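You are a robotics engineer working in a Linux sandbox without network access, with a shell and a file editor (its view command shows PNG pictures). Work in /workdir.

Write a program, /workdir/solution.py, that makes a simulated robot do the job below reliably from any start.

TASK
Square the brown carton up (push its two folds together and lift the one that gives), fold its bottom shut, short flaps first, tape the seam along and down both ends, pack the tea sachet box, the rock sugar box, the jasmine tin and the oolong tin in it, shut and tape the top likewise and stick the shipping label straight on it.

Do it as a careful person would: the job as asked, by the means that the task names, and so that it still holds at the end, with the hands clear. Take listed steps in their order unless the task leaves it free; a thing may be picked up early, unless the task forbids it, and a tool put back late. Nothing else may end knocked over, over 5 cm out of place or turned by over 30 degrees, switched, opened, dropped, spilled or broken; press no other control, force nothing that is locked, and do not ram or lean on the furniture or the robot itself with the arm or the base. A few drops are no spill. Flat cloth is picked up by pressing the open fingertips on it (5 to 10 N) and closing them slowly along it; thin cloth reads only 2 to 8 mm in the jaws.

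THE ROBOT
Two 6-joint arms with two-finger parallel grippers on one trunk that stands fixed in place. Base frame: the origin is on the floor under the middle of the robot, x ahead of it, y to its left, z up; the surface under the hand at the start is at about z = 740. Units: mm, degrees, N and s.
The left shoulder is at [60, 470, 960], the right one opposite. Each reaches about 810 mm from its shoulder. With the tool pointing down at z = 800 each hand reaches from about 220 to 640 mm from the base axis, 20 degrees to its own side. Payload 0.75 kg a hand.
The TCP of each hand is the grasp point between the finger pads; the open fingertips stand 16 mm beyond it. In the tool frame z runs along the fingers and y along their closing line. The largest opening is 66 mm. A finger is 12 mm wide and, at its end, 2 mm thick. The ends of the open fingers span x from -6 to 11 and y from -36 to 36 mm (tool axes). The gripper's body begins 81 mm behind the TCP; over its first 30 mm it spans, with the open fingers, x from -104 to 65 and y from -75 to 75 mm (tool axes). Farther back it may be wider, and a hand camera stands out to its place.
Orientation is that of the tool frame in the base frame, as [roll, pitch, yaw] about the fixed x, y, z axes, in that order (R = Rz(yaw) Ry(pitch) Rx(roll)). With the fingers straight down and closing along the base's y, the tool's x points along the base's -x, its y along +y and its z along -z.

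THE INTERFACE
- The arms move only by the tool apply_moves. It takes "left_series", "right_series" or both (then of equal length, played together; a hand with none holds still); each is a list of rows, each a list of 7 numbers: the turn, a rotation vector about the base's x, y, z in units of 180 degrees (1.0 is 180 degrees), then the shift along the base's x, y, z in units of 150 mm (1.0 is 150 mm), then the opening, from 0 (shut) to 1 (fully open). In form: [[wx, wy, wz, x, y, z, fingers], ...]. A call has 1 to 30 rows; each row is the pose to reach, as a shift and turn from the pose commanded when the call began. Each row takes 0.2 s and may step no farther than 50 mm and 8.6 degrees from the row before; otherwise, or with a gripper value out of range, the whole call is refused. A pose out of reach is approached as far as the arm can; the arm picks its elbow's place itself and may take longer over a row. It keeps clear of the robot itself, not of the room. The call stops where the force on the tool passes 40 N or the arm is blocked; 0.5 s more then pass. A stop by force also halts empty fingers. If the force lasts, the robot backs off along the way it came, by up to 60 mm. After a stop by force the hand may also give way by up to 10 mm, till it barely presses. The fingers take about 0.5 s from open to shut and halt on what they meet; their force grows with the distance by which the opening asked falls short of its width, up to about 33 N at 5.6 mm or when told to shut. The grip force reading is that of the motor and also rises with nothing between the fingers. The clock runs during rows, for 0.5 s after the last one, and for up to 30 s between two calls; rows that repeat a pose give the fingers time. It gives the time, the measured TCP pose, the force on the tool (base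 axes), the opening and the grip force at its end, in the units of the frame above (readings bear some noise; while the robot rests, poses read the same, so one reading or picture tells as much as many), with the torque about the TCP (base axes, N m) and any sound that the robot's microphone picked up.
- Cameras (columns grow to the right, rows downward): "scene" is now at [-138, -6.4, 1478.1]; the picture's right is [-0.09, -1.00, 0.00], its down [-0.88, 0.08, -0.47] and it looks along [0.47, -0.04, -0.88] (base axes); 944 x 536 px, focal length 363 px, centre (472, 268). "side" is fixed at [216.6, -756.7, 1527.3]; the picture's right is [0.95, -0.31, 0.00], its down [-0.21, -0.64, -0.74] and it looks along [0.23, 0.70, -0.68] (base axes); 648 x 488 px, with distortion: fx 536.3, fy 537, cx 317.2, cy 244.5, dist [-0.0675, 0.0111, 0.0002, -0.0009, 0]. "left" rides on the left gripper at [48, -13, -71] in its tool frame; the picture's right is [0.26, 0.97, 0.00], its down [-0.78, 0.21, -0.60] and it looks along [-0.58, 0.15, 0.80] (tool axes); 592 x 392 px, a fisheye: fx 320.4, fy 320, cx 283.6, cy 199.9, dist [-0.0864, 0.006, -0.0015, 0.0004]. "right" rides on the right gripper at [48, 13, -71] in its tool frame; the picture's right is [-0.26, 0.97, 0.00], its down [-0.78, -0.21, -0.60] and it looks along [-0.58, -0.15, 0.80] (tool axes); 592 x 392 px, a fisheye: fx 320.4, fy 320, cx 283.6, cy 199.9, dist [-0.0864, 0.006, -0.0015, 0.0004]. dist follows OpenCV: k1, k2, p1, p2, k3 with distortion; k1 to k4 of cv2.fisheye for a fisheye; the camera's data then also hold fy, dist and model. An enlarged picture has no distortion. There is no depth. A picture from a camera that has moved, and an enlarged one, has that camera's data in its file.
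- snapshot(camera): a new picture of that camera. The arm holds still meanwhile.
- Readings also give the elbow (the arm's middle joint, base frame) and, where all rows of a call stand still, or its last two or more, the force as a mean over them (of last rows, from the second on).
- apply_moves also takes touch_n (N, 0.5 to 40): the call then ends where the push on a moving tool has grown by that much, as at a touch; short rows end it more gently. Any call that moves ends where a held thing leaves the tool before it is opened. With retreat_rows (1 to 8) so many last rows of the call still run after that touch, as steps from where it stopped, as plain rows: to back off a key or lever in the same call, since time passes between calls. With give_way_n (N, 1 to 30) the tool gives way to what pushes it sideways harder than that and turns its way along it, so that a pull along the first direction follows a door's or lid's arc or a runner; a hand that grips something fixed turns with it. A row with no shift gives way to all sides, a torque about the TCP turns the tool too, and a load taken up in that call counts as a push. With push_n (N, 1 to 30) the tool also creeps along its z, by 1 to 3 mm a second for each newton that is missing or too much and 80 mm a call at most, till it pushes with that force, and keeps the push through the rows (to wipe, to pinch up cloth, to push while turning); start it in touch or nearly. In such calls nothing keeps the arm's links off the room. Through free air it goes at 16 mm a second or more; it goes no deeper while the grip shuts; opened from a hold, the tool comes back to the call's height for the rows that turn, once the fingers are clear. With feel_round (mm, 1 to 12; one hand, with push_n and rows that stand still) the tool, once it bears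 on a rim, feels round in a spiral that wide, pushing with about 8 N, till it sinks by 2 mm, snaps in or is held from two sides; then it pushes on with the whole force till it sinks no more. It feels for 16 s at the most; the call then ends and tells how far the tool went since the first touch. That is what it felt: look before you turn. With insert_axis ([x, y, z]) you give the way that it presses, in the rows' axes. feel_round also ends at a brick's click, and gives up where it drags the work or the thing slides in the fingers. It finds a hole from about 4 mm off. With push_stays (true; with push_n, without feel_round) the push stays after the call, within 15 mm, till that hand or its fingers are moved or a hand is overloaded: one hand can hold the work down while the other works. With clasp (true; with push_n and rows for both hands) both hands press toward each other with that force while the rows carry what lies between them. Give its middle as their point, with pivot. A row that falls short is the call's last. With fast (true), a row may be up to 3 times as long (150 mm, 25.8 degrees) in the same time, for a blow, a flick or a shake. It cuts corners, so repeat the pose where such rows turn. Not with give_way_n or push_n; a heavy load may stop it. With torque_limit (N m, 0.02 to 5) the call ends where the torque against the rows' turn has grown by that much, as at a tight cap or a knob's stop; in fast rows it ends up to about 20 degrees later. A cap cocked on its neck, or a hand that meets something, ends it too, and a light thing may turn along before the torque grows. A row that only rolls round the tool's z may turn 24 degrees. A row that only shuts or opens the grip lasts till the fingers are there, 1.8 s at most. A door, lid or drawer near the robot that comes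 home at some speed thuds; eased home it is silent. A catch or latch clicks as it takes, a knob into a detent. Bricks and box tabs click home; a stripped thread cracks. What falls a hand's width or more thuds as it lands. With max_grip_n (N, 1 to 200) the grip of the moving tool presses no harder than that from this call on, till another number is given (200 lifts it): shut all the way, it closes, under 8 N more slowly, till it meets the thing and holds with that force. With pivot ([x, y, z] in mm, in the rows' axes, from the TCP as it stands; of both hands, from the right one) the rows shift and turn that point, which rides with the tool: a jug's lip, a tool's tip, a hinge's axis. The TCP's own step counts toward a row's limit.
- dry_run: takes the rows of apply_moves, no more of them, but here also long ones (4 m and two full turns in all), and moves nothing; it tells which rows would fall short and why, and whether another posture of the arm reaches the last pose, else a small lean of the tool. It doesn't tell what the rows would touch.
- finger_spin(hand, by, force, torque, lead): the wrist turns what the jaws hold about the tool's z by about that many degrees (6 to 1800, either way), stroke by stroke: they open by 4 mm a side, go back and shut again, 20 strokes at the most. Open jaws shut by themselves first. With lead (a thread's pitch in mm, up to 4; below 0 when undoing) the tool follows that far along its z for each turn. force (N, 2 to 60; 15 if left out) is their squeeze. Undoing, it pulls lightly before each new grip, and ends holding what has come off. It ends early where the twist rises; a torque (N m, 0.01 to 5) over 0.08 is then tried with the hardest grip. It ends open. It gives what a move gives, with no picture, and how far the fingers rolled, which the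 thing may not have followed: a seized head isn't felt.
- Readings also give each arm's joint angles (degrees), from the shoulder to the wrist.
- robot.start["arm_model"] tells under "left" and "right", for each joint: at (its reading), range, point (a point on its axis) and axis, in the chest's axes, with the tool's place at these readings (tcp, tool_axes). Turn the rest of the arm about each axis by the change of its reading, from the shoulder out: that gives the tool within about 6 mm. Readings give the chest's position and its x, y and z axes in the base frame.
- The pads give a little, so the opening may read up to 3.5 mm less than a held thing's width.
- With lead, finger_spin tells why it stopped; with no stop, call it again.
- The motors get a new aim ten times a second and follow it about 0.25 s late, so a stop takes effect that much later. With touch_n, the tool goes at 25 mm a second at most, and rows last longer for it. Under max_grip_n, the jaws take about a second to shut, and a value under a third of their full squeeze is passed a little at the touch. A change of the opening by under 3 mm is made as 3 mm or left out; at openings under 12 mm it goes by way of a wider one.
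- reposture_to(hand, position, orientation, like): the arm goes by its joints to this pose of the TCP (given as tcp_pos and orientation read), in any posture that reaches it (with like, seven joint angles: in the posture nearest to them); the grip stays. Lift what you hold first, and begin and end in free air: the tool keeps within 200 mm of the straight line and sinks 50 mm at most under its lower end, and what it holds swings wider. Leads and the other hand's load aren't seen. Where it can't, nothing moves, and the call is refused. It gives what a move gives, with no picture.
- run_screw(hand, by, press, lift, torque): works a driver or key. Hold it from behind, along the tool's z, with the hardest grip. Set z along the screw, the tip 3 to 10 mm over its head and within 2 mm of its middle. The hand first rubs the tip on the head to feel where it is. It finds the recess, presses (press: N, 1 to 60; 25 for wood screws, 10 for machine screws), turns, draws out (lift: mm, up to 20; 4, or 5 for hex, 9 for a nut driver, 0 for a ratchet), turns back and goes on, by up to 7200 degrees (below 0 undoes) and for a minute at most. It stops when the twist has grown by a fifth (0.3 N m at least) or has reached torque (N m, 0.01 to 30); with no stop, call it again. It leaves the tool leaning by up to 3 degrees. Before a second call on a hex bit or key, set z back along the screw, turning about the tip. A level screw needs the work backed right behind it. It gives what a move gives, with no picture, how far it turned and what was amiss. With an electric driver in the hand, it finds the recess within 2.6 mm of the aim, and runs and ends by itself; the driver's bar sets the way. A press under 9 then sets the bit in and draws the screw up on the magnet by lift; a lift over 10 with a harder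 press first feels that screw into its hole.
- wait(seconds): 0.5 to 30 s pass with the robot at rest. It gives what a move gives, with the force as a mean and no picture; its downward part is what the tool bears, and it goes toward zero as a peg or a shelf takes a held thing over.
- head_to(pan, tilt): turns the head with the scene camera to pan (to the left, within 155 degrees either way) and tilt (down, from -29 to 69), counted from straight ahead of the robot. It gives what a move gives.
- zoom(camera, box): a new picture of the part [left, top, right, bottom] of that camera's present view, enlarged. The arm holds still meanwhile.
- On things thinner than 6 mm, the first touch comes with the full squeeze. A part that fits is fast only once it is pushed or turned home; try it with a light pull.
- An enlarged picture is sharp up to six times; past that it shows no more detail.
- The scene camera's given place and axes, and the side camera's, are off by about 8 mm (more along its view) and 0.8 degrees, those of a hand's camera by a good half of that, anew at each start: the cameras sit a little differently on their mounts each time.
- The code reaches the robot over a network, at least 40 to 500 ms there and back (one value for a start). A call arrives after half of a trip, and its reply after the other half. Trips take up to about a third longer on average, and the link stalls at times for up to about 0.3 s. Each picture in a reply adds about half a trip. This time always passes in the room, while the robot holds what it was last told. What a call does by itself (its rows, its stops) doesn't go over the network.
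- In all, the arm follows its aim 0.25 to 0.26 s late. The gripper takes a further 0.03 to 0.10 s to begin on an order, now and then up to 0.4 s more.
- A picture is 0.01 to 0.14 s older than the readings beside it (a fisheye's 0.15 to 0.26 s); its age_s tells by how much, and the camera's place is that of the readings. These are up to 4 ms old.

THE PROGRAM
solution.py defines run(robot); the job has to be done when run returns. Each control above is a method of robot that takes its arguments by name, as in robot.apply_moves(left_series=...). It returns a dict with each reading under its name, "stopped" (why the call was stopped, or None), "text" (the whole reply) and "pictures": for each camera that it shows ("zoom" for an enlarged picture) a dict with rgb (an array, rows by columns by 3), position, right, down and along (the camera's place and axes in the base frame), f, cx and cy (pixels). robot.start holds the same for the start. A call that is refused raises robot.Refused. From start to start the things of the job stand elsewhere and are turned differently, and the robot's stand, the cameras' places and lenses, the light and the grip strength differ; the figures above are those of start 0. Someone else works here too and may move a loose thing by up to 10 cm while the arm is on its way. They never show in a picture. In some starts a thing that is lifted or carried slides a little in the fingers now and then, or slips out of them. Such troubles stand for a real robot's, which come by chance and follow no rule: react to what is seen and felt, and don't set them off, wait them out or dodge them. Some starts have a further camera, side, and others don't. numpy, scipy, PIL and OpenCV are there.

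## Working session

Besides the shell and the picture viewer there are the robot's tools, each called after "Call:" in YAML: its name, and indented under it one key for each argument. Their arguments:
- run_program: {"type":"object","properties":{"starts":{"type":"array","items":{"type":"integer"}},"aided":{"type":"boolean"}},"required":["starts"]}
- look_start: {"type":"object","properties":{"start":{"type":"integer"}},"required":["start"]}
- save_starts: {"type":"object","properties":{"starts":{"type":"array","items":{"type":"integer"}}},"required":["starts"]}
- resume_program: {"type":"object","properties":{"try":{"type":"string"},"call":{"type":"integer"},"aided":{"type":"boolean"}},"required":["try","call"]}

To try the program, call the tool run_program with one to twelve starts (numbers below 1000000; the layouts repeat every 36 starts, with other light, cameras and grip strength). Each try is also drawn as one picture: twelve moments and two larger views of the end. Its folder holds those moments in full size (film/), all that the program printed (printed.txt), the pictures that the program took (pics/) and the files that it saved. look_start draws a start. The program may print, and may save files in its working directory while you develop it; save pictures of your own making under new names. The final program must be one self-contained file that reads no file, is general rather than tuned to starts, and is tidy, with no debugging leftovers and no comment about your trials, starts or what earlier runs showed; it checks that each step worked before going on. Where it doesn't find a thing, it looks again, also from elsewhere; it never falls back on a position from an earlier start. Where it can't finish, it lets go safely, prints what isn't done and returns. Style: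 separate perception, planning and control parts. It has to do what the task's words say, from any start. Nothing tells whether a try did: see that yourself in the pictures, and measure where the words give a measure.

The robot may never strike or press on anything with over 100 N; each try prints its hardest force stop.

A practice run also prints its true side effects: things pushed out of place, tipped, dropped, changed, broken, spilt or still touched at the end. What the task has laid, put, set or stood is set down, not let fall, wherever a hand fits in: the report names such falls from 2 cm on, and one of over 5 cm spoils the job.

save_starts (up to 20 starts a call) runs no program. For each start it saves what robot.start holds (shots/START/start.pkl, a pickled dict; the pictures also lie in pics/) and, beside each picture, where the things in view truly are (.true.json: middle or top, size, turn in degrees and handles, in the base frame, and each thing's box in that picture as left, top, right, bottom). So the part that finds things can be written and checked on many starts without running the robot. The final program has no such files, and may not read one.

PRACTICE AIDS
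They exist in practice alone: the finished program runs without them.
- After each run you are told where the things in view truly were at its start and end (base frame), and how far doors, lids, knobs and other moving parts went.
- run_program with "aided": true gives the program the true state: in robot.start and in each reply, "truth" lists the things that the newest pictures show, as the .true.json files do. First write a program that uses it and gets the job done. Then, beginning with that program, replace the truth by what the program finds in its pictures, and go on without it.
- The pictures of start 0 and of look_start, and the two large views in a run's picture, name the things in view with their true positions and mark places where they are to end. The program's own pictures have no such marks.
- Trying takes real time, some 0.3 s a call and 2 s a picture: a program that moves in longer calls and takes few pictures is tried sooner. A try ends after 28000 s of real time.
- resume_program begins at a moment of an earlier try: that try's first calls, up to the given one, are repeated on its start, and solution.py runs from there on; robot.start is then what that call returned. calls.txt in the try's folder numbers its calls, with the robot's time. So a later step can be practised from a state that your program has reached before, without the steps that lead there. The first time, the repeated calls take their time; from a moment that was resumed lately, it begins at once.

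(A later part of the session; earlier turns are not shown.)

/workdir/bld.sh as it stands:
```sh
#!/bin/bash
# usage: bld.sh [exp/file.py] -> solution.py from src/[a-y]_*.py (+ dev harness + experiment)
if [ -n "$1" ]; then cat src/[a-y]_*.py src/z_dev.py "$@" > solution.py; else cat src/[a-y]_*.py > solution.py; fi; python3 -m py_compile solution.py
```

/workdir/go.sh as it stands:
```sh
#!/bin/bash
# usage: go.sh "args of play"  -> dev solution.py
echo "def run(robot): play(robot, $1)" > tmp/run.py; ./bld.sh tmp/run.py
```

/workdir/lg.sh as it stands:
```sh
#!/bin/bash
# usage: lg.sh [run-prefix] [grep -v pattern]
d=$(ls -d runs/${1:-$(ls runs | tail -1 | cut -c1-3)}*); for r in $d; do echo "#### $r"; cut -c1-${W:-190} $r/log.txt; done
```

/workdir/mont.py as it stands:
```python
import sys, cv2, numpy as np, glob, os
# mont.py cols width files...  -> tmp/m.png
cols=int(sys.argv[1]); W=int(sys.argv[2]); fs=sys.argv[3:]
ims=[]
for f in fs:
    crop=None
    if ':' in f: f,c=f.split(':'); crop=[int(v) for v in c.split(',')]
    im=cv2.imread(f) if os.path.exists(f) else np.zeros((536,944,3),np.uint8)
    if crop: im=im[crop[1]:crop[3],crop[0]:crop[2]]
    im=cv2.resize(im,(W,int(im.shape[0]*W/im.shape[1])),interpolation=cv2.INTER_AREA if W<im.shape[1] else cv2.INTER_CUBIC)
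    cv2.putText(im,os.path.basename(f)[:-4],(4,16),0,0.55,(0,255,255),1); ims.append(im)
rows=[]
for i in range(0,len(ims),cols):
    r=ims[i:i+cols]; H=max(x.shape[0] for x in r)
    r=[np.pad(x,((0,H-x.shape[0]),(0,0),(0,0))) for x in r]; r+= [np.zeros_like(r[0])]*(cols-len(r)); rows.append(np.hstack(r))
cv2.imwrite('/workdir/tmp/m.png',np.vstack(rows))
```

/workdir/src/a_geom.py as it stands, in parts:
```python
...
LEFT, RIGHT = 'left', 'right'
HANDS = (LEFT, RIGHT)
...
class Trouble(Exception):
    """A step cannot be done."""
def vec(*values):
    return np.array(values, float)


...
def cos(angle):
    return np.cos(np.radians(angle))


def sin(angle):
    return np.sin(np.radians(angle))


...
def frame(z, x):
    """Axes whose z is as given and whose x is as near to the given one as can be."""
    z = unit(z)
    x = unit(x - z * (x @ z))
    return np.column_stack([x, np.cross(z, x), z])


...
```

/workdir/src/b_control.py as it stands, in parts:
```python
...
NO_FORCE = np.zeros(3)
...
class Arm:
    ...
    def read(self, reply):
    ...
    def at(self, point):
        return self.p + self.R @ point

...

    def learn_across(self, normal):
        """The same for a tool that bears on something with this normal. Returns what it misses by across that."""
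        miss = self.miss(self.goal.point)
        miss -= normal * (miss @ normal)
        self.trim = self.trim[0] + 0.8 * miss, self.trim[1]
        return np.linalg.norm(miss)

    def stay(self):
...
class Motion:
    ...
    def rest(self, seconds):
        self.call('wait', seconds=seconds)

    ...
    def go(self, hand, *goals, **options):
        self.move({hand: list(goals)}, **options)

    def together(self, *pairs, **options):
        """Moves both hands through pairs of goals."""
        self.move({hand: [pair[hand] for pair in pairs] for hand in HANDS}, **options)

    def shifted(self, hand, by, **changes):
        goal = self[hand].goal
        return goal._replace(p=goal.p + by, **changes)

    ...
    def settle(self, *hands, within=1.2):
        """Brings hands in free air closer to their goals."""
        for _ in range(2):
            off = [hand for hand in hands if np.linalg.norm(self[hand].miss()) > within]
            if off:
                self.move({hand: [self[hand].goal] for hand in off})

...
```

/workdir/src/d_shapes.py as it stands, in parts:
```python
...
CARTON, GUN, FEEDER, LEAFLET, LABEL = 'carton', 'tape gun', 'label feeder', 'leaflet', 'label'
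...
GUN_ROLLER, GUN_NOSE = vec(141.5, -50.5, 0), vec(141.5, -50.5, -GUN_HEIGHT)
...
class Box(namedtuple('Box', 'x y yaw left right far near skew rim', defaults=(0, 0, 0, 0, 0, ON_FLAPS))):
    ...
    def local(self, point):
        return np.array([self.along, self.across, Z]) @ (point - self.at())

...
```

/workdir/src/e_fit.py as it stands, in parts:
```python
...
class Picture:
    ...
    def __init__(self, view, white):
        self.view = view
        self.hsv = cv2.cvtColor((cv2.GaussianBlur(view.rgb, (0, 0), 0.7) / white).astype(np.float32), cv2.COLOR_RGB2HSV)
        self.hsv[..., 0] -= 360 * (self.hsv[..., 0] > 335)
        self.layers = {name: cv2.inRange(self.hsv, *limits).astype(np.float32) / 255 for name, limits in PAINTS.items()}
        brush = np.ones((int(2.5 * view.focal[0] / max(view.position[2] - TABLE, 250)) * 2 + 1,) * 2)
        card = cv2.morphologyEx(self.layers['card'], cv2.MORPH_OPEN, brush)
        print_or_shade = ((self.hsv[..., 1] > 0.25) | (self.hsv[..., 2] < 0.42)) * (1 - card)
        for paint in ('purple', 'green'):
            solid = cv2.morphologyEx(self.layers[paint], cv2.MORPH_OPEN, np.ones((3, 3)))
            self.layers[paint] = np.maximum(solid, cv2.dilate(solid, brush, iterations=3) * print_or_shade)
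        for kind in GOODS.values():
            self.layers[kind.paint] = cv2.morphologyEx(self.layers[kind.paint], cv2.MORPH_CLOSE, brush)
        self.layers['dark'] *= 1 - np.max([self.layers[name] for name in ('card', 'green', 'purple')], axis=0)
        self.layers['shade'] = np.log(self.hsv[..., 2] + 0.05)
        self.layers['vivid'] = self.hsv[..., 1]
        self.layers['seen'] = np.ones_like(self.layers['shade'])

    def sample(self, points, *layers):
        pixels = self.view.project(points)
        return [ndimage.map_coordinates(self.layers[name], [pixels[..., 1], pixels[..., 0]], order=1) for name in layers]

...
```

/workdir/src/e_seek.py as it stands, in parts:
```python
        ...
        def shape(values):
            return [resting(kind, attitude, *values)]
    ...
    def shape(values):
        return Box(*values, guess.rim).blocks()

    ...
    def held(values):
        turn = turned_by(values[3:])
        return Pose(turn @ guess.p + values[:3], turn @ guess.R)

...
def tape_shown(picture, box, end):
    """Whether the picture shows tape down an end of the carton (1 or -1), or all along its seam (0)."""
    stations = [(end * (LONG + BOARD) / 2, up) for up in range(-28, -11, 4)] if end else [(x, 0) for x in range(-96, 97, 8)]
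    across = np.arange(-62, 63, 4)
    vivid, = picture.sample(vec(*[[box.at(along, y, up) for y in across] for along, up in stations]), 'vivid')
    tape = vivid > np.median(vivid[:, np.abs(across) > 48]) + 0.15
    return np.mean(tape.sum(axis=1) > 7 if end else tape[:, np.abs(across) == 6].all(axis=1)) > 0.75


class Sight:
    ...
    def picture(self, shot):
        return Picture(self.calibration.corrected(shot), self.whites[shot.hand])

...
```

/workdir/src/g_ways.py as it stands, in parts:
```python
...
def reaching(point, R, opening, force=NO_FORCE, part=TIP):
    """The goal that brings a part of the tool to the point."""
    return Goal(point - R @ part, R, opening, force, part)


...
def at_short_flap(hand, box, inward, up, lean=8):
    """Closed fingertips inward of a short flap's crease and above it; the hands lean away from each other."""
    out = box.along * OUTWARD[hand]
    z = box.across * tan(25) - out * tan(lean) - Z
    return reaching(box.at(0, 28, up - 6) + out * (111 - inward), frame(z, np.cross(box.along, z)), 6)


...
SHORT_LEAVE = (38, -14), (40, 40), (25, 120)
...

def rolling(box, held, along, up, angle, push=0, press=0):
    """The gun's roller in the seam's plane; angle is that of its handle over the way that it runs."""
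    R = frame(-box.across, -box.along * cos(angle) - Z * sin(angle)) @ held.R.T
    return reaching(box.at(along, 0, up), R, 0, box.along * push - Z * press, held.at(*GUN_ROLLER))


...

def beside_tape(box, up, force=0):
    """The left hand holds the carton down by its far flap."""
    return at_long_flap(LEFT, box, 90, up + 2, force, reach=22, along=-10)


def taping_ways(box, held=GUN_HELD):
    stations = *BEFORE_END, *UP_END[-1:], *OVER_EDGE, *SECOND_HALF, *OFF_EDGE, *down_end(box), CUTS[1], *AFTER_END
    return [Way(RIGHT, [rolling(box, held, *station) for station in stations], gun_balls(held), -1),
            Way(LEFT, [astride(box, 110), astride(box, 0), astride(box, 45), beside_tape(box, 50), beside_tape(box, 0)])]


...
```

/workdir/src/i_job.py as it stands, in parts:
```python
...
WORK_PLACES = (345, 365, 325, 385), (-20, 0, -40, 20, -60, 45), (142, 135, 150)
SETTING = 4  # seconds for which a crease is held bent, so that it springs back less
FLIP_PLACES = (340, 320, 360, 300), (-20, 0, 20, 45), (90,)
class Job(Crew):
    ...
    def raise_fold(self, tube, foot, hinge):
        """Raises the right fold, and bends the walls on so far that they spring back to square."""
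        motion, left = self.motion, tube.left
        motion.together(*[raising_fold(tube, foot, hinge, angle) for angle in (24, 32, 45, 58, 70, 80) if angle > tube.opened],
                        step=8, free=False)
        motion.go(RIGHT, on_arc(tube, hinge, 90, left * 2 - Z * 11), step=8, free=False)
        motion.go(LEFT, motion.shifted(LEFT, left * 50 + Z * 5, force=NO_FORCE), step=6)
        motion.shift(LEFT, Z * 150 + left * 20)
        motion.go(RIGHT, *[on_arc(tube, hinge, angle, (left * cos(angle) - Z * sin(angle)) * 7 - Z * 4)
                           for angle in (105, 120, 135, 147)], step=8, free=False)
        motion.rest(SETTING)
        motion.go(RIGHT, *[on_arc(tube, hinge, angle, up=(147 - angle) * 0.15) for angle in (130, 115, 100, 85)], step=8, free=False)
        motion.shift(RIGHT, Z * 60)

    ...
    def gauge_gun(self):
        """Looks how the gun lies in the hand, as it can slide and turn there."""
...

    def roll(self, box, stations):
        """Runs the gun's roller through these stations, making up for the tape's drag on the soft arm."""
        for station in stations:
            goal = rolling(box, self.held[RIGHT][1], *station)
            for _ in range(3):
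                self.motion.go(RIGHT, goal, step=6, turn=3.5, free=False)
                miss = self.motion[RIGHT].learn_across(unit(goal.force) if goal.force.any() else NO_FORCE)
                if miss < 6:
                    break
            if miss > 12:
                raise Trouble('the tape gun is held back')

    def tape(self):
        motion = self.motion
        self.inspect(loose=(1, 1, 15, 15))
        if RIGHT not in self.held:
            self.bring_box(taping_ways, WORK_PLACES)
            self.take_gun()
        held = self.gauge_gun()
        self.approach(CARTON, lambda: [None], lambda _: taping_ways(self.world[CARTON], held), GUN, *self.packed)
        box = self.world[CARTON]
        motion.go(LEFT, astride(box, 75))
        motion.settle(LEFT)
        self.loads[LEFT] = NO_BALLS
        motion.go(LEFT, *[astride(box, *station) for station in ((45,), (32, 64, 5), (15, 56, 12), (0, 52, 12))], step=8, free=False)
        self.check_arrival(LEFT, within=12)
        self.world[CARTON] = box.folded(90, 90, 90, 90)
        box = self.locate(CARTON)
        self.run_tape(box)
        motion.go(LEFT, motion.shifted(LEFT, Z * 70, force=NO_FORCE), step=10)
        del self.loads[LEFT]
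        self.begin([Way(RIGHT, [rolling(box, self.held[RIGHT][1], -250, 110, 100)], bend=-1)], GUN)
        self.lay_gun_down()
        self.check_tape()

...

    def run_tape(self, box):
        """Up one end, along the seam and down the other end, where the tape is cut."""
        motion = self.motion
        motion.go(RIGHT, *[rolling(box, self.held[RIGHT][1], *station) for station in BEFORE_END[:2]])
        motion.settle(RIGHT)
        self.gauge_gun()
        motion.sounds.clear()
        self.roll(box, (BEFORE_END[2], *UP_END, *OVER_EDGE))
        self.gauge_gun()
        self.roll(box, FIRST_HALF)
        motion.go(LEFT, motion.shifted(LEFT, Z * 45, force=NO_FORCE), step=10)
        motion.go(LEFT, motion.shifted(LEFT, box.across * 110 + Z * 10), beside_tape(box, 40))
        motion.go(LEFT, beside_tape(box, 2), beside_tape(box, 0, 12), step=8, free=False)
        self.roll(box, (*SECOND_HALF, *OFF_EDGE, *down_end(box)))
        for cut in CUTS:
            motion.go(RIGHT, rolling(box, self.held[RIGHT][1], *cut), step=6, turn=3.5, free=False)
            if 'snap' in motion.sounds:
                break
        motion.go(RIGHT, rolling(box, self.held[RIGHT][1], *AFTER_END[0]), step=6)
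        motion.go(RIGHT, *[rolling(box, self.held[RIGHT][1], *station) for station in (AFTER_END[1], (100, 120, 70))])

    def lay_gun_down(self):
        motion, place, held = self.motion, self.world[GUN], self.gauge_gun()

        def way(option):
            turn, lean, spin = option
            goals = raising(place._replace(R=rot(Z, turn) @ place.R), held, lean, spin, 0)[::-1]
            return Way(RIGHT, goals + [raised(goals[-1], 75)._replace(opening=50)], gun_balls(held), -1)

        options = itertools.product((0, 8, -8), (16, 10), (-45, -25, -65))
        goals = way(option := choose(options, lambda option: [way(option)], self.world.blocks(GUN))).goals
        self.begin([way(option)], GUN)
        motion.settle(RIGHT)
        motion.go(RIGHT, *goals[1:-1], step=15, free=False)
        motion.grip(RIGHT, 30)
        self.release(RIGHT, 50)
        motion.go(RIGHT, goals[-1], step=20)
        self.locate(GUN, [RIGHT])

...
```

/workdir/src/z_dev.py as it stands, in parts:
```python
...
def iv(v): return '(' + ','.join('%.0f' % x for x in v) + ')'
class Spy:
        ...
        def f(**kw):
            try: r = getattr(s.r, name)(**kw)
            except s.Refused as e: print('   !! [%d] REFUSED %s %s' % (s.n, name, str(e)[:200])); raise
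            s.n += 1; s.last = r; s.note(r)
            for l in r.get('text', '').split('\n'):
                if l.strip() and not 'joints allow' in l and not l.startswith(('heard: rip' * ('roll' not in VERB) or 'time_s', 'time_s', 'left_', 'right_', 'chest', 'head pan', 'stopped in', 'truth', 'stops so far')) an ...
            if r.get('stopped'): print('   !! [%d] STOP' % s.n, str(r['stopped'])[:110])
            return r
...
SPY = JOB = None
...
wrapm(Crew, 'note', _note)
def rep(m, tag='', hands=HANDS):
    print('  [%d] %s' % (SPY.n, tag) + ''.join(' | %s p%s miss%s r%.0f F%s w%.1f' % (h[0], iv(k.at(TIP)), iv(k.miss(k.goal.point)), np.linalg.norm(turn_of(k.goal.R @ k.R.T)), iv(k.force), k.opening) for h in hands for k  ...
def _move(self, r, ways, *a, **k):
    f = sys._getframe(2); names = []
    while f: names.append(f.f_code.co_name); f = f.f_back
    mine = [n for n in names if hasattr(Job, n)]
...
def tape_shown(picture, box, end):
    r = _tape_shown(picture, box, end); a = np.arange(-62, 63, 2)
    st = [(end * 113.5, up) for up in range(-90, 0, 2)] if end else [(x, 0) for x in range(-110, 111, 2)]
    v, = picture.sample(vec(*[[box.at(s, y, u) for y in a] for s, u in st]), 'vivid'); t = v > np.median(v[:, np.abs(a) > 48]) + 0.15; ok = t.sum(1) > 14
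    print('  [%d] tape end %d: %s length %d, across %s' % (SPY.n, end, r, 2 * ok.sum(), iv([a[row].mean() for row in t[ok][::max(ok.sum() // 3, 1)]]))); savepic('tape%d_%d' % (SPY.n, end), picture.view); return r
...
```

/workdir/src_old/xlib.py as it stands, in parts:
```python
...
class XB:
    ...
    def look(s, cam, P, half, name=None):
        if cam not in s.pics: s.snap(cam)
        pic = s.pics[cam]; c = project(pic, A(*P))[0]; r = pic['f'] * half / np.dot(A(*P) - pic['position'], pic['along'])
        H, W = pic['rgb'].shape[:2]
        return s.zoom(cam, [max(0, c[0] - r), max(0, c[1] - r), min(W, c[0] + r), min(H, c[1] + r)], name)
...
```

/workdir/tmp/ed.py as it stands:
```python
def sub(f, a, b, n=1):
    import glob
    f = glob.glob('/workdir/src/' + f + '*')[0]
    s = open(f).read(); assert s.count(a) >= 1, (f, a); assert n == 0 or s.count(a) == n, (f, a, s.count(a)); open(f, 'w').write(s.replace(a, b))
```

```bash
cd /workdir && ./lg.sh | sed -n '5,200p'
```

```text
  [268] see carton (342,-18,142,-2,3,1,-0,-6,917) 0.83/3895 n3 err(-0,-3) y-0.4 BBF:-1 BW:93 FBF:1 LBF:-0 LTF:0 LW:87 RBF:1 RTF:0 RW:87
  [280] see carton (340,-18,141,100,101,-1,-1,-5,917) 0.91/3020 n1 err(-1,-2) y-1.3 FBF:-0 RBF:100
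  [293] see carton (340,-18,141,100,101,-1,-1,-5,917) 0.84/4840 n3 err(-0,-2) y-1.3 BBF:-1 BTF:1 BW:93 FBF:-0 FTF:-0 LBF:100 LW:87 RBF:100 RW:87
  [310] see carton (342,-16,139,88,88,51,50,-5,917) 0.89/2790 n1 err(-4,-2) y-0.5 FBF:52
== 4 fold its bottom shut done, ck 310, t 0 cpu 11
  [313] see carton (342,-16,139,88,88,51,51,-5,917) 0.89/2795 n1 err(-4,-2) y-0.5 FBF:52 RBF:92
  [332] gauge p(2,-1,3) turn(-1,-3,-1) 0.56/590 true roller err(-3,7,3) turn(-2,-2,1)
  [346] see carton (342,-16,139,88,88,51,51,-6,917) 0.85/3965 n3 err(-4,-2) y-0.1 BBF:52 BW:92 FBF:52 LBF:92 LTF:0 LW:88 RBF:92 RW:88
  [351] see carton (342,-17,140,90,90,90,90,-5,917) 0.87/2150 n1 err(-2,-2) y-0.7 BBF:90 BW:92 FBF:90 FTF:2 LBF:92 LTF:0 LW:88 RBF:92
  [357] gauge p(4,-1,6) turn(-2,-6,-0) 0.68/775 true roller err(-0,2,-6) turn(-2,0,-0)
  [358] roll | r p(581,-211,957) miss(0,-1,3) r0 F(5,1,-7) w21.9
  [359] roll | r p(576,-208,961) miss(-2,1,1) r0 F(5,-0,-7) w21.9
  [360] roll | r p(572,-203,959) miss(2,-1,3) r1 F(7,-1,-6) w22.1
  [361] roll | r p(569,-201,971) miss(6,-2,0) r1 F(3,-2,-7) w22.6
  [362] roll | r p(570,-200,980) miss(5,-3,1) r1 F(2,-2,-8) w22.6
  [363] roll | r p(571,-198,1001) miss(4,-5,1) r1 F(2,-3,-7) w22.6
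  [364] roll | r p(570,-198,1018) miss(5,-4,1) r1 F(3,-2,-8) w22.8
  [365] roll | r p(560,-190,1062) miss(-0,-0,-3) r0 F(0,0,-7) w22.8
  [366] roll | r p(520,-149,1114) miss(-0,-2,-3) r1 F(1,1,-7) w21.8
  [367] roll | r p(463,-93,1133) miss(2,-0,1) r1 F(1,1,-7) w21.8
  [370] gauge p(7,1,11) turn(-1,-11,1) 0.62/550 true roller err(-3,-2,0) turn(1,-1,-1)
~  [371] roll | r p(461,-93,1124) miss(9,-2,4) r3 F(-1,0,2) w21.9
  [372] roll | r p(465,-97,1125) miss(4,3,4) r2 F(-2,-3,-1) w21.8
  [373] roll | r p(457,-87,1125) miss(-3,7,4) r2 F(-1,-2,0) w21.8
  [374] roll | r p(453,-81,1125) miss(0,1,4) r2 F(-2,-4,1) w21.8
~  [375] roll | r p(434,-62,1126) miss(-0,-3,4) r2 F(-1,-1,-0) w21.8
~  [376] roll | r p(417,-48,1126) miss(-4,-2,4) r1 F(0,-3,3) w21.8
~  [380] roll | r p(350,16,1124) miss(-5,2,5) r2 F(-1,-4,2) w21.8
~  [381] roll | r p(322,39,1124) miss(-3,-0,5) r2 F(0,-3,2) w21.8
~  [382] roll | r p(292,60,1124) miss(1,1,5) r2 F(0,-5,3) w21.8
~  [383] roll | r p(271,80,1124) miss(-2,0,5) r2 F(1,-5,3) w21.8
   !! [384] heard: rip, rip
  [384] roll | r p(242,106,1119) miss(1,0,5) r2 F(1,-5,2) w21.8
  [385] roll | r p(193,153,1111) miss(8,-11,2) r2 F(1,-6,-5) w21.8
  [386] roll | r p(195,151,1099) miss(4,-5,11) r2 F(-1,6,-3) w21.8
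  [387] roll | r p(200,150,1097) miss(-1,-1,11) r2 F(-1,6,-5) w21.8
  [388] roll | r p(164,179,1094) miss(-7,2,-20) r2 F(1,-7,-5) w21.8
  [389] roll | r p(159,181,1085) miss(-2,-1,-10) r2 F(-0,1,-2) w21.8
  [390] roll | r p(158,179,1076) miss(-1,0,-1) r2 F(0,1,-3) w21.8
  [391] roll | r p(135,200,1020) miss(1,3,7) r2 F(2,-8,-3) w21.8
  [392] roll | r p(134,201,1025) miss(0,1,1) r2 F(3,-8,-5) w21.8
  [393] roll | r p(135,202,1009) miss(1,1,1) r2 F(0,1,-3) w21.8
  [394] roll | r p(152,198,1009) miss(-10,3,0) r2 F(-4,10,-4) w22.8
~  [395] roll | r p(153,193,998) miss(-11,8,-3) r1 F(-2,2,-2) w23.3
~  [396] roll | r p(153,192,981) miss(-10,10,-2) r2 F(-3,4,-1) w23.5
  [397] roll | r p(153,192,962) miss(-10,10,1) r1 F(-3,3,-1) w23.5
   !! [402] heard: snap
  [416] gauge p(6,1,-5) turn(-0,4,0) 0.74/720 true roller err(-1,1,-5) turn(-1,-0,-0)
  [438] see carton (342,-16,140,90,90,92,89,-5,917) 0.83/2430 n1 err(-2,-2) y-0.9 RBF:92
  [439] tape end 0: True length 220, across (-2,-1,0,-0)
  [445] tape end 1: False length 0, across ()
  [445] TROUBLE the tape does not run down both ends @ persist:1967 tape:2377 check_tape:2389
  [445]  | l p(301,473,1065) miss(-3,-3,-7) r1 F(0,1,-0) w7.0 | r p(470,-181,959) miss(-1,-1,1) r1 F(7,2,-0) w66.0
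GAVE UP tape the bottom the tape does not run down both ends
```

```bash
cd /workdir && ls runs/083_start27/*.png | tr '\n' ' '; python3 mont.py 2 700 runs/083_start27/tape445_1.png $(ls runs/083_start27/pics/*right.png | tail -1) runs/068_start31/a2.png runs/068_start31/a1.png; grep -n "" runs/068_start31/log.txt | cut -c1-150 | tail -22
```

```text
runs/083_start27/film.png runs/083_start27/tape439_0.png runs/083_start27/tape445_1.png 1:[206] 116 14 50  roller (115,3,12) axis t-0 z1 F (-3,-3,-4) held (60,-18,3) (-0,5,-1) LF (0,0,24)  
2:[207] 128 10 35  roller (128,-2,6) axis t-1 z2 F (-3,-5,-4) held (60,-17,4) (-1,5,-1) LF (2,1,23)  
3:[208] 129 0 15  roller (130,-0,-7) axis t-1 z2 F (-4,-3,-3) held (59,-17,4) (-1,5,-1) LF (1,1,22)  
4:   !! [209] heard: rip
5:[209] 125 -3 10  roller (124,-6,-10) axis t2 z1 F (1,-3,-2) held (60,-17,4) (-0,4,-1) LF (2,-1,21)  
6:[210] (125.5, -20, 10) roller (125,-5,-26) axis t2 z1 F (5,0,-2) held (60,-16,3) (-0,4,-2) LF (1,1,22)  
7:[211] (125.5, -40, 10) roller (125,-5,-45) axis t2 z1 F (3,-0,-3) held (59,-16,3) (-0,4,-2) LF (1,1,22)  
8:   !! [212] heard: rip
9:[212] (125.5, -55, 10) roller (125,-5,-62) axis t2 z1 F (1,-3,-2) held (59,-16,3) (-0,4,-2) LF (2,0,21)  
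10:[214] (125.5, -55, 35) roller (126,-5,-64) axis t2 z2 F (8,5,-6) held (60,-16,2) (1,4,-2) LF (0,-0,22)  
11:   !! [215] heard: snap
12:[215] (125.5, -55, 50) roller (128,-3,-61) axis t1 z2 F (6,5,-6) held (60,-16,2) (0,4,-3) LF (1,1,21)  
13:[216] (150, -45, 45) roller (159,-4,-47) axis t1 z2 F (-3,-3,-4) held (60,-16,3) (-0,4,-2) LF (0,1,22)  
14:[218] away roller (113,-173,82) axis t2 z1 F (2,3,-3) held (60,-14,2) (1,5,-3) LF (0,2,21)  
15:== checkpoint 221 
16:(-150, 80, 120) 260 [480.2 -52.4 964.4]
```

View /workdir/tmp/m.png

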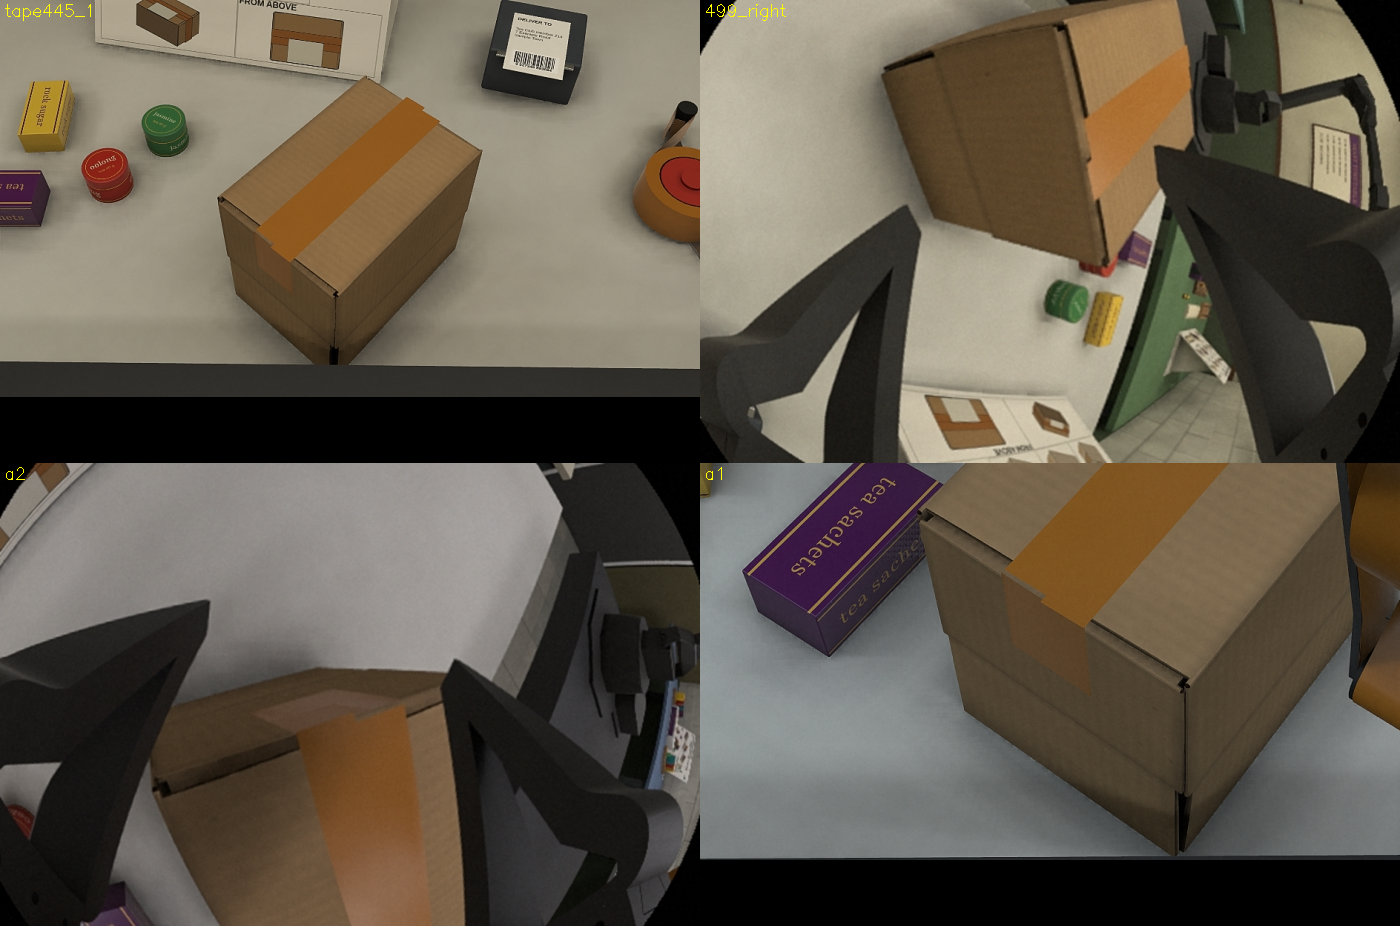

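```bash
cd /workdir && python3 - <<'E'
import cv2, numpy as np, glob
def show(f, w, wp, pts):
    im=cv2.imread(f); s=im.shape[1]/w
    b=cv2.GaussianBlur(im,(0,0),1.5).astype(np.float32); white=b[int(wp[1]*s),int(wp[0]*s)]
    n=b/white; hsv=cv2.cvtColor(n,cv2.COLOR_BGR2HSV)
    for k,(x,y) in pts.items():
        p=n[int(y*s),int(x*s)]; print(f[-12:],k,hsv[int(y*s),int(x*s)].round(2),'r/g %.3f g/b %.3f'%(p[2]/p[1],p[1]/p[0]))
show('runs/083_start27/tape445_1.png',700,(550,300),dict(tape=(275,265),tape2=(285,278),w1=(240,240),w2=(315,300),top=(350,180),topc=(300,160)))
show('runs/068_start31/a1.png',700,(600,330),dict(tape=(340,170),tape2=(370,200),w1=(270,130),w2=(430,240),top=(420,80),topc=(520,90)))
show('runs/068_start31/a2.png',700,(350,100),dict(tape=(300,250),tape2=(350,238),w1=(220,268),w2=(400,228),top=(360,300),top2=(400,440),topc=(260,340)))
E
```

```text
ape445_1.png tape [27.82  0.51  0.63] r/g 1.376 g/b 1.482
ape445_1.png tape2 [27.42  0.53  0.63] r/g 1.403 g/b 1.514
ape445_1.png w1 [32.65  0.43  0.53] r/g 1.243 g/b 1.408
ape445_1.png w2 [31.58  0.42  0.55] r/g 1.249 g/b 1.382
ape445_1.png top [31.13  0.73  0.93] r/g 1.545 g/b 2.424
ape445_1.png topc [30.81  0.41  0.85] r/g 1.248 g/b 1.354
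art31/a1.png tape [28.83  0.53  0.94] r/g 1.377 g/b 1.535
art31/a1.png tape2 [28.84  0.53  0.93] r/g 1.382 g/b 1.548
art31/a1.png w1 [33.33  0.39  0.8 ] r/g 1.213 g/b 1.362
art31/a1.png w2 [33.04  0.4   0.84] r/g 1.219 g/b 1.367
art31/a1.png top [32.27  0.75  1.34] r/g 1.526 g/b 2.576
art31/a1.png topc [32.63  0.39  1.33] r/g 1.214 g/b 1.342
art31/a2.png tape [25.91  0.39  0.6 ] r/g 1.284 g/b 1.275
art31/a2.png tape2 [26.67  0.35  0.64] r/g 1.243 g/b 1.241
art31/a2.png w1 [32.04  0.45  0.45] r/g 1.268 g/b 1.442
art31/a2.png w2 [32.86  0.45  0.49] r/g 1.259 g/b 1.457
art31/a2.png top [30.12  0.68  0.76] r/g 1.513 g/b 2.071
art31/a2.png top2 [25.72  0.45  0.93] r/g 1.346 g/b 1.350
art31/a2.png topc [32.07  0.43  0.47] r/g 1.252 g/b 1.407
```

```bash
cd /workdir && python3 - <<'E'
exec(open('tmp/ed.py').read())
sub('e_fit', '''        self.hsv = cv2.cvtColor((cv2.GaussianBlur(view.rgb, (0, 0), 0.7) / white).astype(np.float32), cv2.COLOR_RGB2HSV)
''', '''        rgb = (cv2.GaussianBlur(view.rgb, (0, 0), 0.7) / white).astype(np.float32)
        self.hsv = cv2.cvtColor(rgb, cv2.COLOR_RGB2HSV)
''')
sub('e_fit', "self.layers['vivid'] = self.hsv[..., 1]", "self.layers['tape'] = np.log(rgb + 0.02) @ vec(1.5, -1, 0)  # tape is redder or brighter than card")
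sub('e_seek', '''    vivid, = picture.sample(vec(*[[box.at(along, y, up) for y in across] for along, up in stations]), 'vivid')
    tape = vivid > np.median(vivid[:, np.abs(across) > 48]) + 0.15
''', '''    look, = picture.sample(vec(*[[box.at(along, y, up) for y in across] for along, up in stations]), 'tape')
    tape = look > np.median(look[:, np.abs(across) > 36], axis=1, keepdims=True) + 0.07
''')
sub('z', "'vivid'); t = v > np.median(v[:, np.abs(a) > 48]) + 0.15;", "'tape'); t = v > np.median(v[:, np.abs(a) > 36], axis=1, keepdims=True) + 0.07;")
sub('b', '''    def learn_across(self, normal):
        """The same for a tool that bears on something with this normal. Returns what it misses by across that."""
        miss = self.miss(self.goal.point)
        miss -= normal * (miss @ normal)
        self.trim = self.trim[0] + 0.8 * miss, self.trim[1]
        return np.linalg.norm(miss)
''', '''    def steer(self, by):
        self.trim = self.trim[0] + by, self.trim[1]
''')
sub('i', open('src/i_job.py').read().split('    def roll(')[1].split('    def tape(')[0], '''self, box, stations, normal, force, sunk=0):
        """Runs the roller along a face and presses on it, making up for the tape's drag and the grip's give."""
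        arm = self.motion[RIGHT]
        for station in stations:
            goal = rolling(box, self.held[RIGHT][1], *station)
            for _ in range(3):
                self.motion.go(RIGHT, goal._replace(p=goal.p - normal * sunk, force=-normal * force),
                               step=6, turn=3.5, free=False)
                miss = arm.miss(goal.point)
                sunk = np.clip(sunk + 0.7 * miss @ normal, -8, 18)
                arm.steer(0.7 * (miss - normal * (miss @ normal)))
                if np.linalg.norm(miss) < 7:
                    break
            if np.linalg.norm(miss - normal * (miss @ normal)) > 12:
                raise Trouble('the tape gun is held back')
        return sunk

    def swing_gun(self, box, stations, trim=None):
        """Takes the roller through the air; of what was steered since the trim was taken, only the sideways part stays."""
        arm = self.motion[RIGHT]
        if trim is not None:
            arm.steer(trim - arm.trim[0] + box.across * ((arm.trim[0] - trim) @ box.across))
        self.motion.go(RIGHT, *[rolling(box, self.held[RIGHT][1], *station) for station in stations],
                       step=8, turn=4, free=False)

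''')
sub('i', open('src/i_job.py').read().split('    def run_tape(')[1].split('    def lay_gun_down(')[0], '''self, box):
        """Up one end, along the seam and down the other end, where the tape is cut."""
        motion = self.motion
        motion.go(RIGHT, *[rolling(box, self.held[RIGHT][1], *station) for station in BEFORE_END[:2]])
        self.gauge_gun()
        motion.go(RIGHT, rolling(box, self.held[RIGHT][1], *BEFORE_END[2]))
        motion.settle(RIGHT, within=2)
        trim = motion[RIGHT].trim[0]
        self.start_tape(box)
        self.swing_gun(box, OVER_EDGE, trim)
        self.gauge_gun()
        sunk = self.roll(box, FIRST_HALF, Z, 7)
        motion.go(LEFT, motion.shifted(LEFT, Z * 45, force=NO_FORCE), step=10)
        motion.go(LEFT, motion.shifted(LEFT, box.across * 110 + Z * 10), beside_tape(box, 40))
        motion.go(LEFT, beside_tape(box, 2), beside_tape(box, 0, 12), step=8, free=False)
        self.roll(box, SECOND_HALF, Z, 7, sunk)
        self.swing_gun(box, OFF_EDGE, trim)
        self.roll(box, OFF_EDGE[-1:], NO_FORCE, 0)
        sunk = self.roll(box, down_end(box), box.along, 6)
        motion.sounds.clear()
        for cut in CUTS:
            sunk = self.roll(box, [cut], box.along, 5, sunk)
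            if 'snap' in motion.sounds:
                break
        self.swing_gun(box, AFTER_END[:1], trim)
        motion.go(RIGHT, *[rolling(box, self.held[RIGHT][1], *station) for station in AFTER_END[1:]])

    def start_tape(self, box):
        """Rolls up the first end, harder each time, till the tape is heard to come off its roll."""
        for force in (4.5, 6, 7.5):
            self.motion.sounds.clear()
            sunk = self.roll(box, UP_END[:3], -box.along, force)
            if 'rip' in self.motion.sounds:
                return self.roll(box, UP_END[3:], -box.along, force, sunk)
            self.swing_gun(box, BEFORE_END[2:])
        raise Trouble('the tape does not stick')

''')
sub('g', open('src/g_ways.py').read().split('def rolling(')[1].split('def beside_tape(')[0], '''box, held, along, up, angle):
    """The gun's roller in the seam's plane; angle is that of its handle over the way that it runs."""
    R = frame(-box.across, -box.along * cos(angle) - Z * sin(angle)) @ held.R.T
    return reaching(box.at(along, 0, up), R, 0, part=held.at(*GUN_ROLLER))


# The stations of the tape's run, as rolling takes them.
AT_END = 125.5
BEFORE_END = (-170, 80, 110), (-150, -55, 140), (-135, -62, 140)
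UP_END = [(-AT_END, up, 140) for up in (-62, -54, -38, -20, -5)]
OVER_EDGE = (-127, 12, 130), (-119, 23, 110), (-102, 22, 90)
FIRST_HALF = [(along, 12, 90) for along in (-102, -90, -65, -40)]
SECOND_HALF = *[(along, 12, 70) for along in (-15, 15, 50, 80)], (100, 12, 65)
OFF_EDGE = (116, 19, 50), (134, 12, 35), (137, -4, 22), (135, -20, 22)
CUTS = [(AT_END, -64, angle) for angle in (50, 55, 60)]
AFTER_END = (150, -55, 50), (170, 60, 65), (100, 120, 70)


def down_end(box):
    """On a low carton, the handle has to rise as the roller goes down, to clear the robot's stand."""
    return [(AT_END, up, np.interp(box.rim + up, (780, 826, 860), (36, 22, 14))) for up in (-20, -32, -48, -64)]


''')
sub('g', "CUTS[1], *AFTER_END\n", "CUTS[1], *AFTER_END[:2]\n")
sub('i', "        motion.rest(SETTING)\n        motion.together(*[at_short_flap(box, *station) for station in SHORT_LEAVE]", "        motion.rest(SETTING)\n        motion.together(*[at_short_flap(box, *station) for station in SHORT_LEAVE]")
sub('i', "SETTING = 4 ", "SETTING = 3 ")
sub('z', "def rep(m, tag='', hands=HANDS):\n", """def rep(m, tag='', hands=HANDS):
    if tag in ('roll', 'swing_gun'):
        k = m[RIGHT]; b = JOB.world[CARTON]; A = np.array([b.along, b.across, Z])
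        return print('  [%d] %s at%s miss%s ff%.0f F%s w%.1f' % (SPY.n, tag[:4], iv(b.local(k.at(k.goal.point))), iv(A @ k.miss(k.goal.point)), np.linalg.norm(k.goal.force), iv(A @ k.force), k.opening))
""")
E
./go.sh "src=(83,310,'start27'), last=7, verb='roll swing_gun turn_over splay', tries=1"
```

```text
(no output)
```

Call:
resume_program:
  try: "083_start27"
  call: 310
  aided: true

```text
start 27: the program ran to its end; ended at 841 s after 68 calls; force stops 0; side effects: parcel gun is still touched; picture: runs/084_start27/film.png
truly, at the start (base frame, mm): brown carton middle [375.0, 35.0, 742.0], turned -89.0 degrees; tea sachet box middle [420.0, 408.0, 761.0], turned 91.0 degrees; brown carton inside top [330.0, 34.0, 818.0], turned -89.0 degrees; rock sugar box middle [558.0, 378.0, 758.0], turned -176.0 degrees; jasmine tin middle [532.0, 218.0, 761.0], turned -118.0 degrees; oolong tin middle [421.0, 253.0, 761.0], turned -61.0 degrees; shipping label middle [642.0, -268.0, 815.0], turned -106.0 degrees; brown carton front bottom flap middle [286.0, 34.0, 742.0], turned to 0.0 degrees (shut 90.0, open 0.0); brown carton left bottom flap middle [289.0, 69.0, 748.0], turned to 0.0 degrees (shut 90.0, open 0.0); brown carton back bottom flap middle [288.0, -116.0, 751.0], turned to 0.0 degrees (shut 90.0, open 0.0); brown carton left wall middle [374.0, 70.0, 748.0], turned to 2.0 degrees (shut 90.0, open 0.0); brown carton back wall middle [377.0, -115.0, 751.0], turned to 178.0 degrees (shut 90.0, open 0.0); brown carton front top flap middle [464.0, 36.0, 742.0], turned to 0.0 degrees (shut 90.0, open 0.0); brown carton left top flap middle [459.0, 71.0, 748.0], turned to 0.0 degrees (shut 90.0, open 0.0); brown carton back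 top flap middle [466.0, -114.0, 751.0], turned to 0.0 degrees (shut 90.0, open 0.0)
truly, at the end (base frame, mm): brown carton middle [282.0, -72.0, 866.0], turned -41.0 degrees; tea sachet box middle [420.0, 408.0, 761.0], turned 91.0 degrees; brown carton inside top [333.0, -14.0, 911.0], turned -41.0 degrees; rock sugar box middle [558.0, 378.0, 758.0], turned -176.0 degrees; jasmine tin middle [532.0, 218.0, 761.0], turned -118.0 degrees; oolong tin middle [457.0, 279.0, 761.0], turned -56.0 degrees; shipping label middle [642.0, -268.0, 815.0], turned -106.0 degrees; red tape gun middle [552.0, -209.0, 913.0], turned 128.0 degrees; brown carton left bottom flap middle [279.0, 31.0, 912.0], turned to 91.6 degrees (shut 90.0, open 0.0); brown carton front bottom flap middle [303.0, -49.0, 940.0], turned to 53.3 degrees (shut 90.0, open 0.0); brown carton back bottom flap middle [368.0, 16.0, 940.0], turned to 53.3 degrees (shut 90.0, open 0.0); brown carton left wall middle [252.0, 58.0, 866.0], turned to 87.4 degrees (shut 90.0, open 0.0); brown carton back wall middle [389.0, 39.0, 866.0], turned to 92.6 degrees (shut 90.0, open 0.0); brown carton right bottom flap middle [392.0, -64.0, 912.0], turned to 91.9 degrees (shut 90.0, open 0.0); label feeder middle [667.0, -275.0, 777.0], turned -106.0 degrees; brown carton right wall middle [419.0, -90.0, 866.0], turned to 87.4 degrees (shut 90.0, open 0.0)
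truly, parts that move: brown carton front bottom flap turns from 90 (shut) to 0 (open) degrees: 0 at the start, -0.1 to 90.4 on the way, 53.3 at the end; brown carton left bottom flap turns from 90 (shut) to 0 (open) degrees: 0 at the start, -0.5 to 155.1 on the way, 91.6 at the end; brown carton back bottom flap turns from 90 (shut) to 0 (open) degrees: 0 at the start, -0.8 to 90.4 on the way, 53.3 at the end; brown carton left wall turns from 90 (shut) to 0 (open) degrees: 2 at the start, 2 to 88.3 on the way, 87.4 at the end; brown carton back wall turns from 90 (shut) to 0 (open) degrees: 178 at the start, 91.7 to 178 on the way, 92.6 at the end; brown carton front top flap turns from 90 (shut) to 0 (open) degrees: 0 at the start, -1 to 2.1 on the way, 2.1 at the end; brown carton left top flap turns from 90 (shut) to 0 (open) degrees: 0 at the start, 0 to 0 on the way, 0 at the end; brown carton back top flap turns from 90 (shut) to 0 (open) degrees: 0 at the start, -0.6 to 2.1 on the way, -0.6 at the end
```

```bash
cd /workdir && ./lg.sh | sed -n '5,200p'
```

```text
  [349] see carton (342,-17,140,90,90,90,90,-5,917) 0.87/2195 n1 err(-2,-2) y-0.7 BBF:90 BW:92 FBF:90 FTF:2 LBF:92 LTF:0 LW:88 RBF:92
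  [353] gauge p(4,-1,7) turn(-2,-6,-0) 0.67/755 true roller err(-0,2,-5) turn(-1,0,-0)
  [356] roll at(-123,9,-69) miss(-2,2,7) ff4 F(-7,4,-7) w22.3
  [357] roll at(-122,9,-67) miss(-2,1,5) ff4 F(-6,3,-6) w22.4
  [358] roll at(-117,8,-59) miss(-6,3,5) ff4 F(-3,2,-7) w23.1
  [359] roll at(-115,10,-55) miss(-4,0,1) ff4 F(-4,-0,-7) w23.5
  [360] roll at(-113,10,-41) miss(-3,-0,3) ff4 F(-4,1,-8) w23.6
  [361] swin at(-136,14,-51) miss(1,-3,-11) ff0 F(3,-4,-3) w23.6
  [362] roll at(-113,13,-55) miss(-12,-2,-7) ff6 F(-3,4,-6) w23.6
  [363] roll at(-113,10,-62) miss(-4,0,-0) ff6 F(-6,4,-6) w23.6
  [364] roll at(-108,9,-56) miss(-6,1,2) ff6 F(-6,4,-8) w24.1
  [365] roll at(-105,9,-39) miss(-5,1,1) ff6 F(-6,3,-7) w24.7
  [366] swin at(-136,14,-53) miss(1,-2,-9) ff0 F(3,-4,-3) w24.7
  [367] roll at(-109,13,-56) miss(-17,-2,-6) ff8 F(-2,4,-6) w24.7
  [368] roll at(-104,8,-65) miss(-9,2,3) ff8 F(-6,2,-7) w24.7
  [369] roll at(-101,9,-62) miss(-6,1,0) ff8 F(-7,4,-7) w25.2
  [370] roll at(-98,6,-58) miss(-9,3,4) ff8 F(-5,0,-8) w25.7
  [371] roll at(-98,7,-56) miss(-10,3,2) ff8 F(-4,-1,-7) w25.7
  [372] roll at(-97,7,-55) miss(-11,2,1) ff8 F(-4,-0,-7) w25.8
  [373] roll at(-97,10,-37) miss(-10,-1,-1) ff8 F(-4,-1,-8) w25.8
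  [374] roll at(-97,10,-36) miss(-10,-1,-2) ff8 F(-4,2,-7) w25.8
  [375] roll at(-97,10,-36) miss(-10,-1,-2) ff8 F(-4,3,-6) w25.8
  [376] swin at(-135,12,-51) miss(-0,-1,-11) ff0 F(3,-4,-3) w25.0
  [376] TROUBLE the tape does not stick @ persist:1964 tape:2382 run_tape:2409 start_tape:2436
  [376]  | l p(284,36,919) miss(1,-2,0) r1 F(-4,4,24) w53.0 | r p(582,-213,968) miss(-0,-1,-11) r1 F(-4,-1,-3) w25.0
GAVE UP tape the bottom the tape does not stick
```

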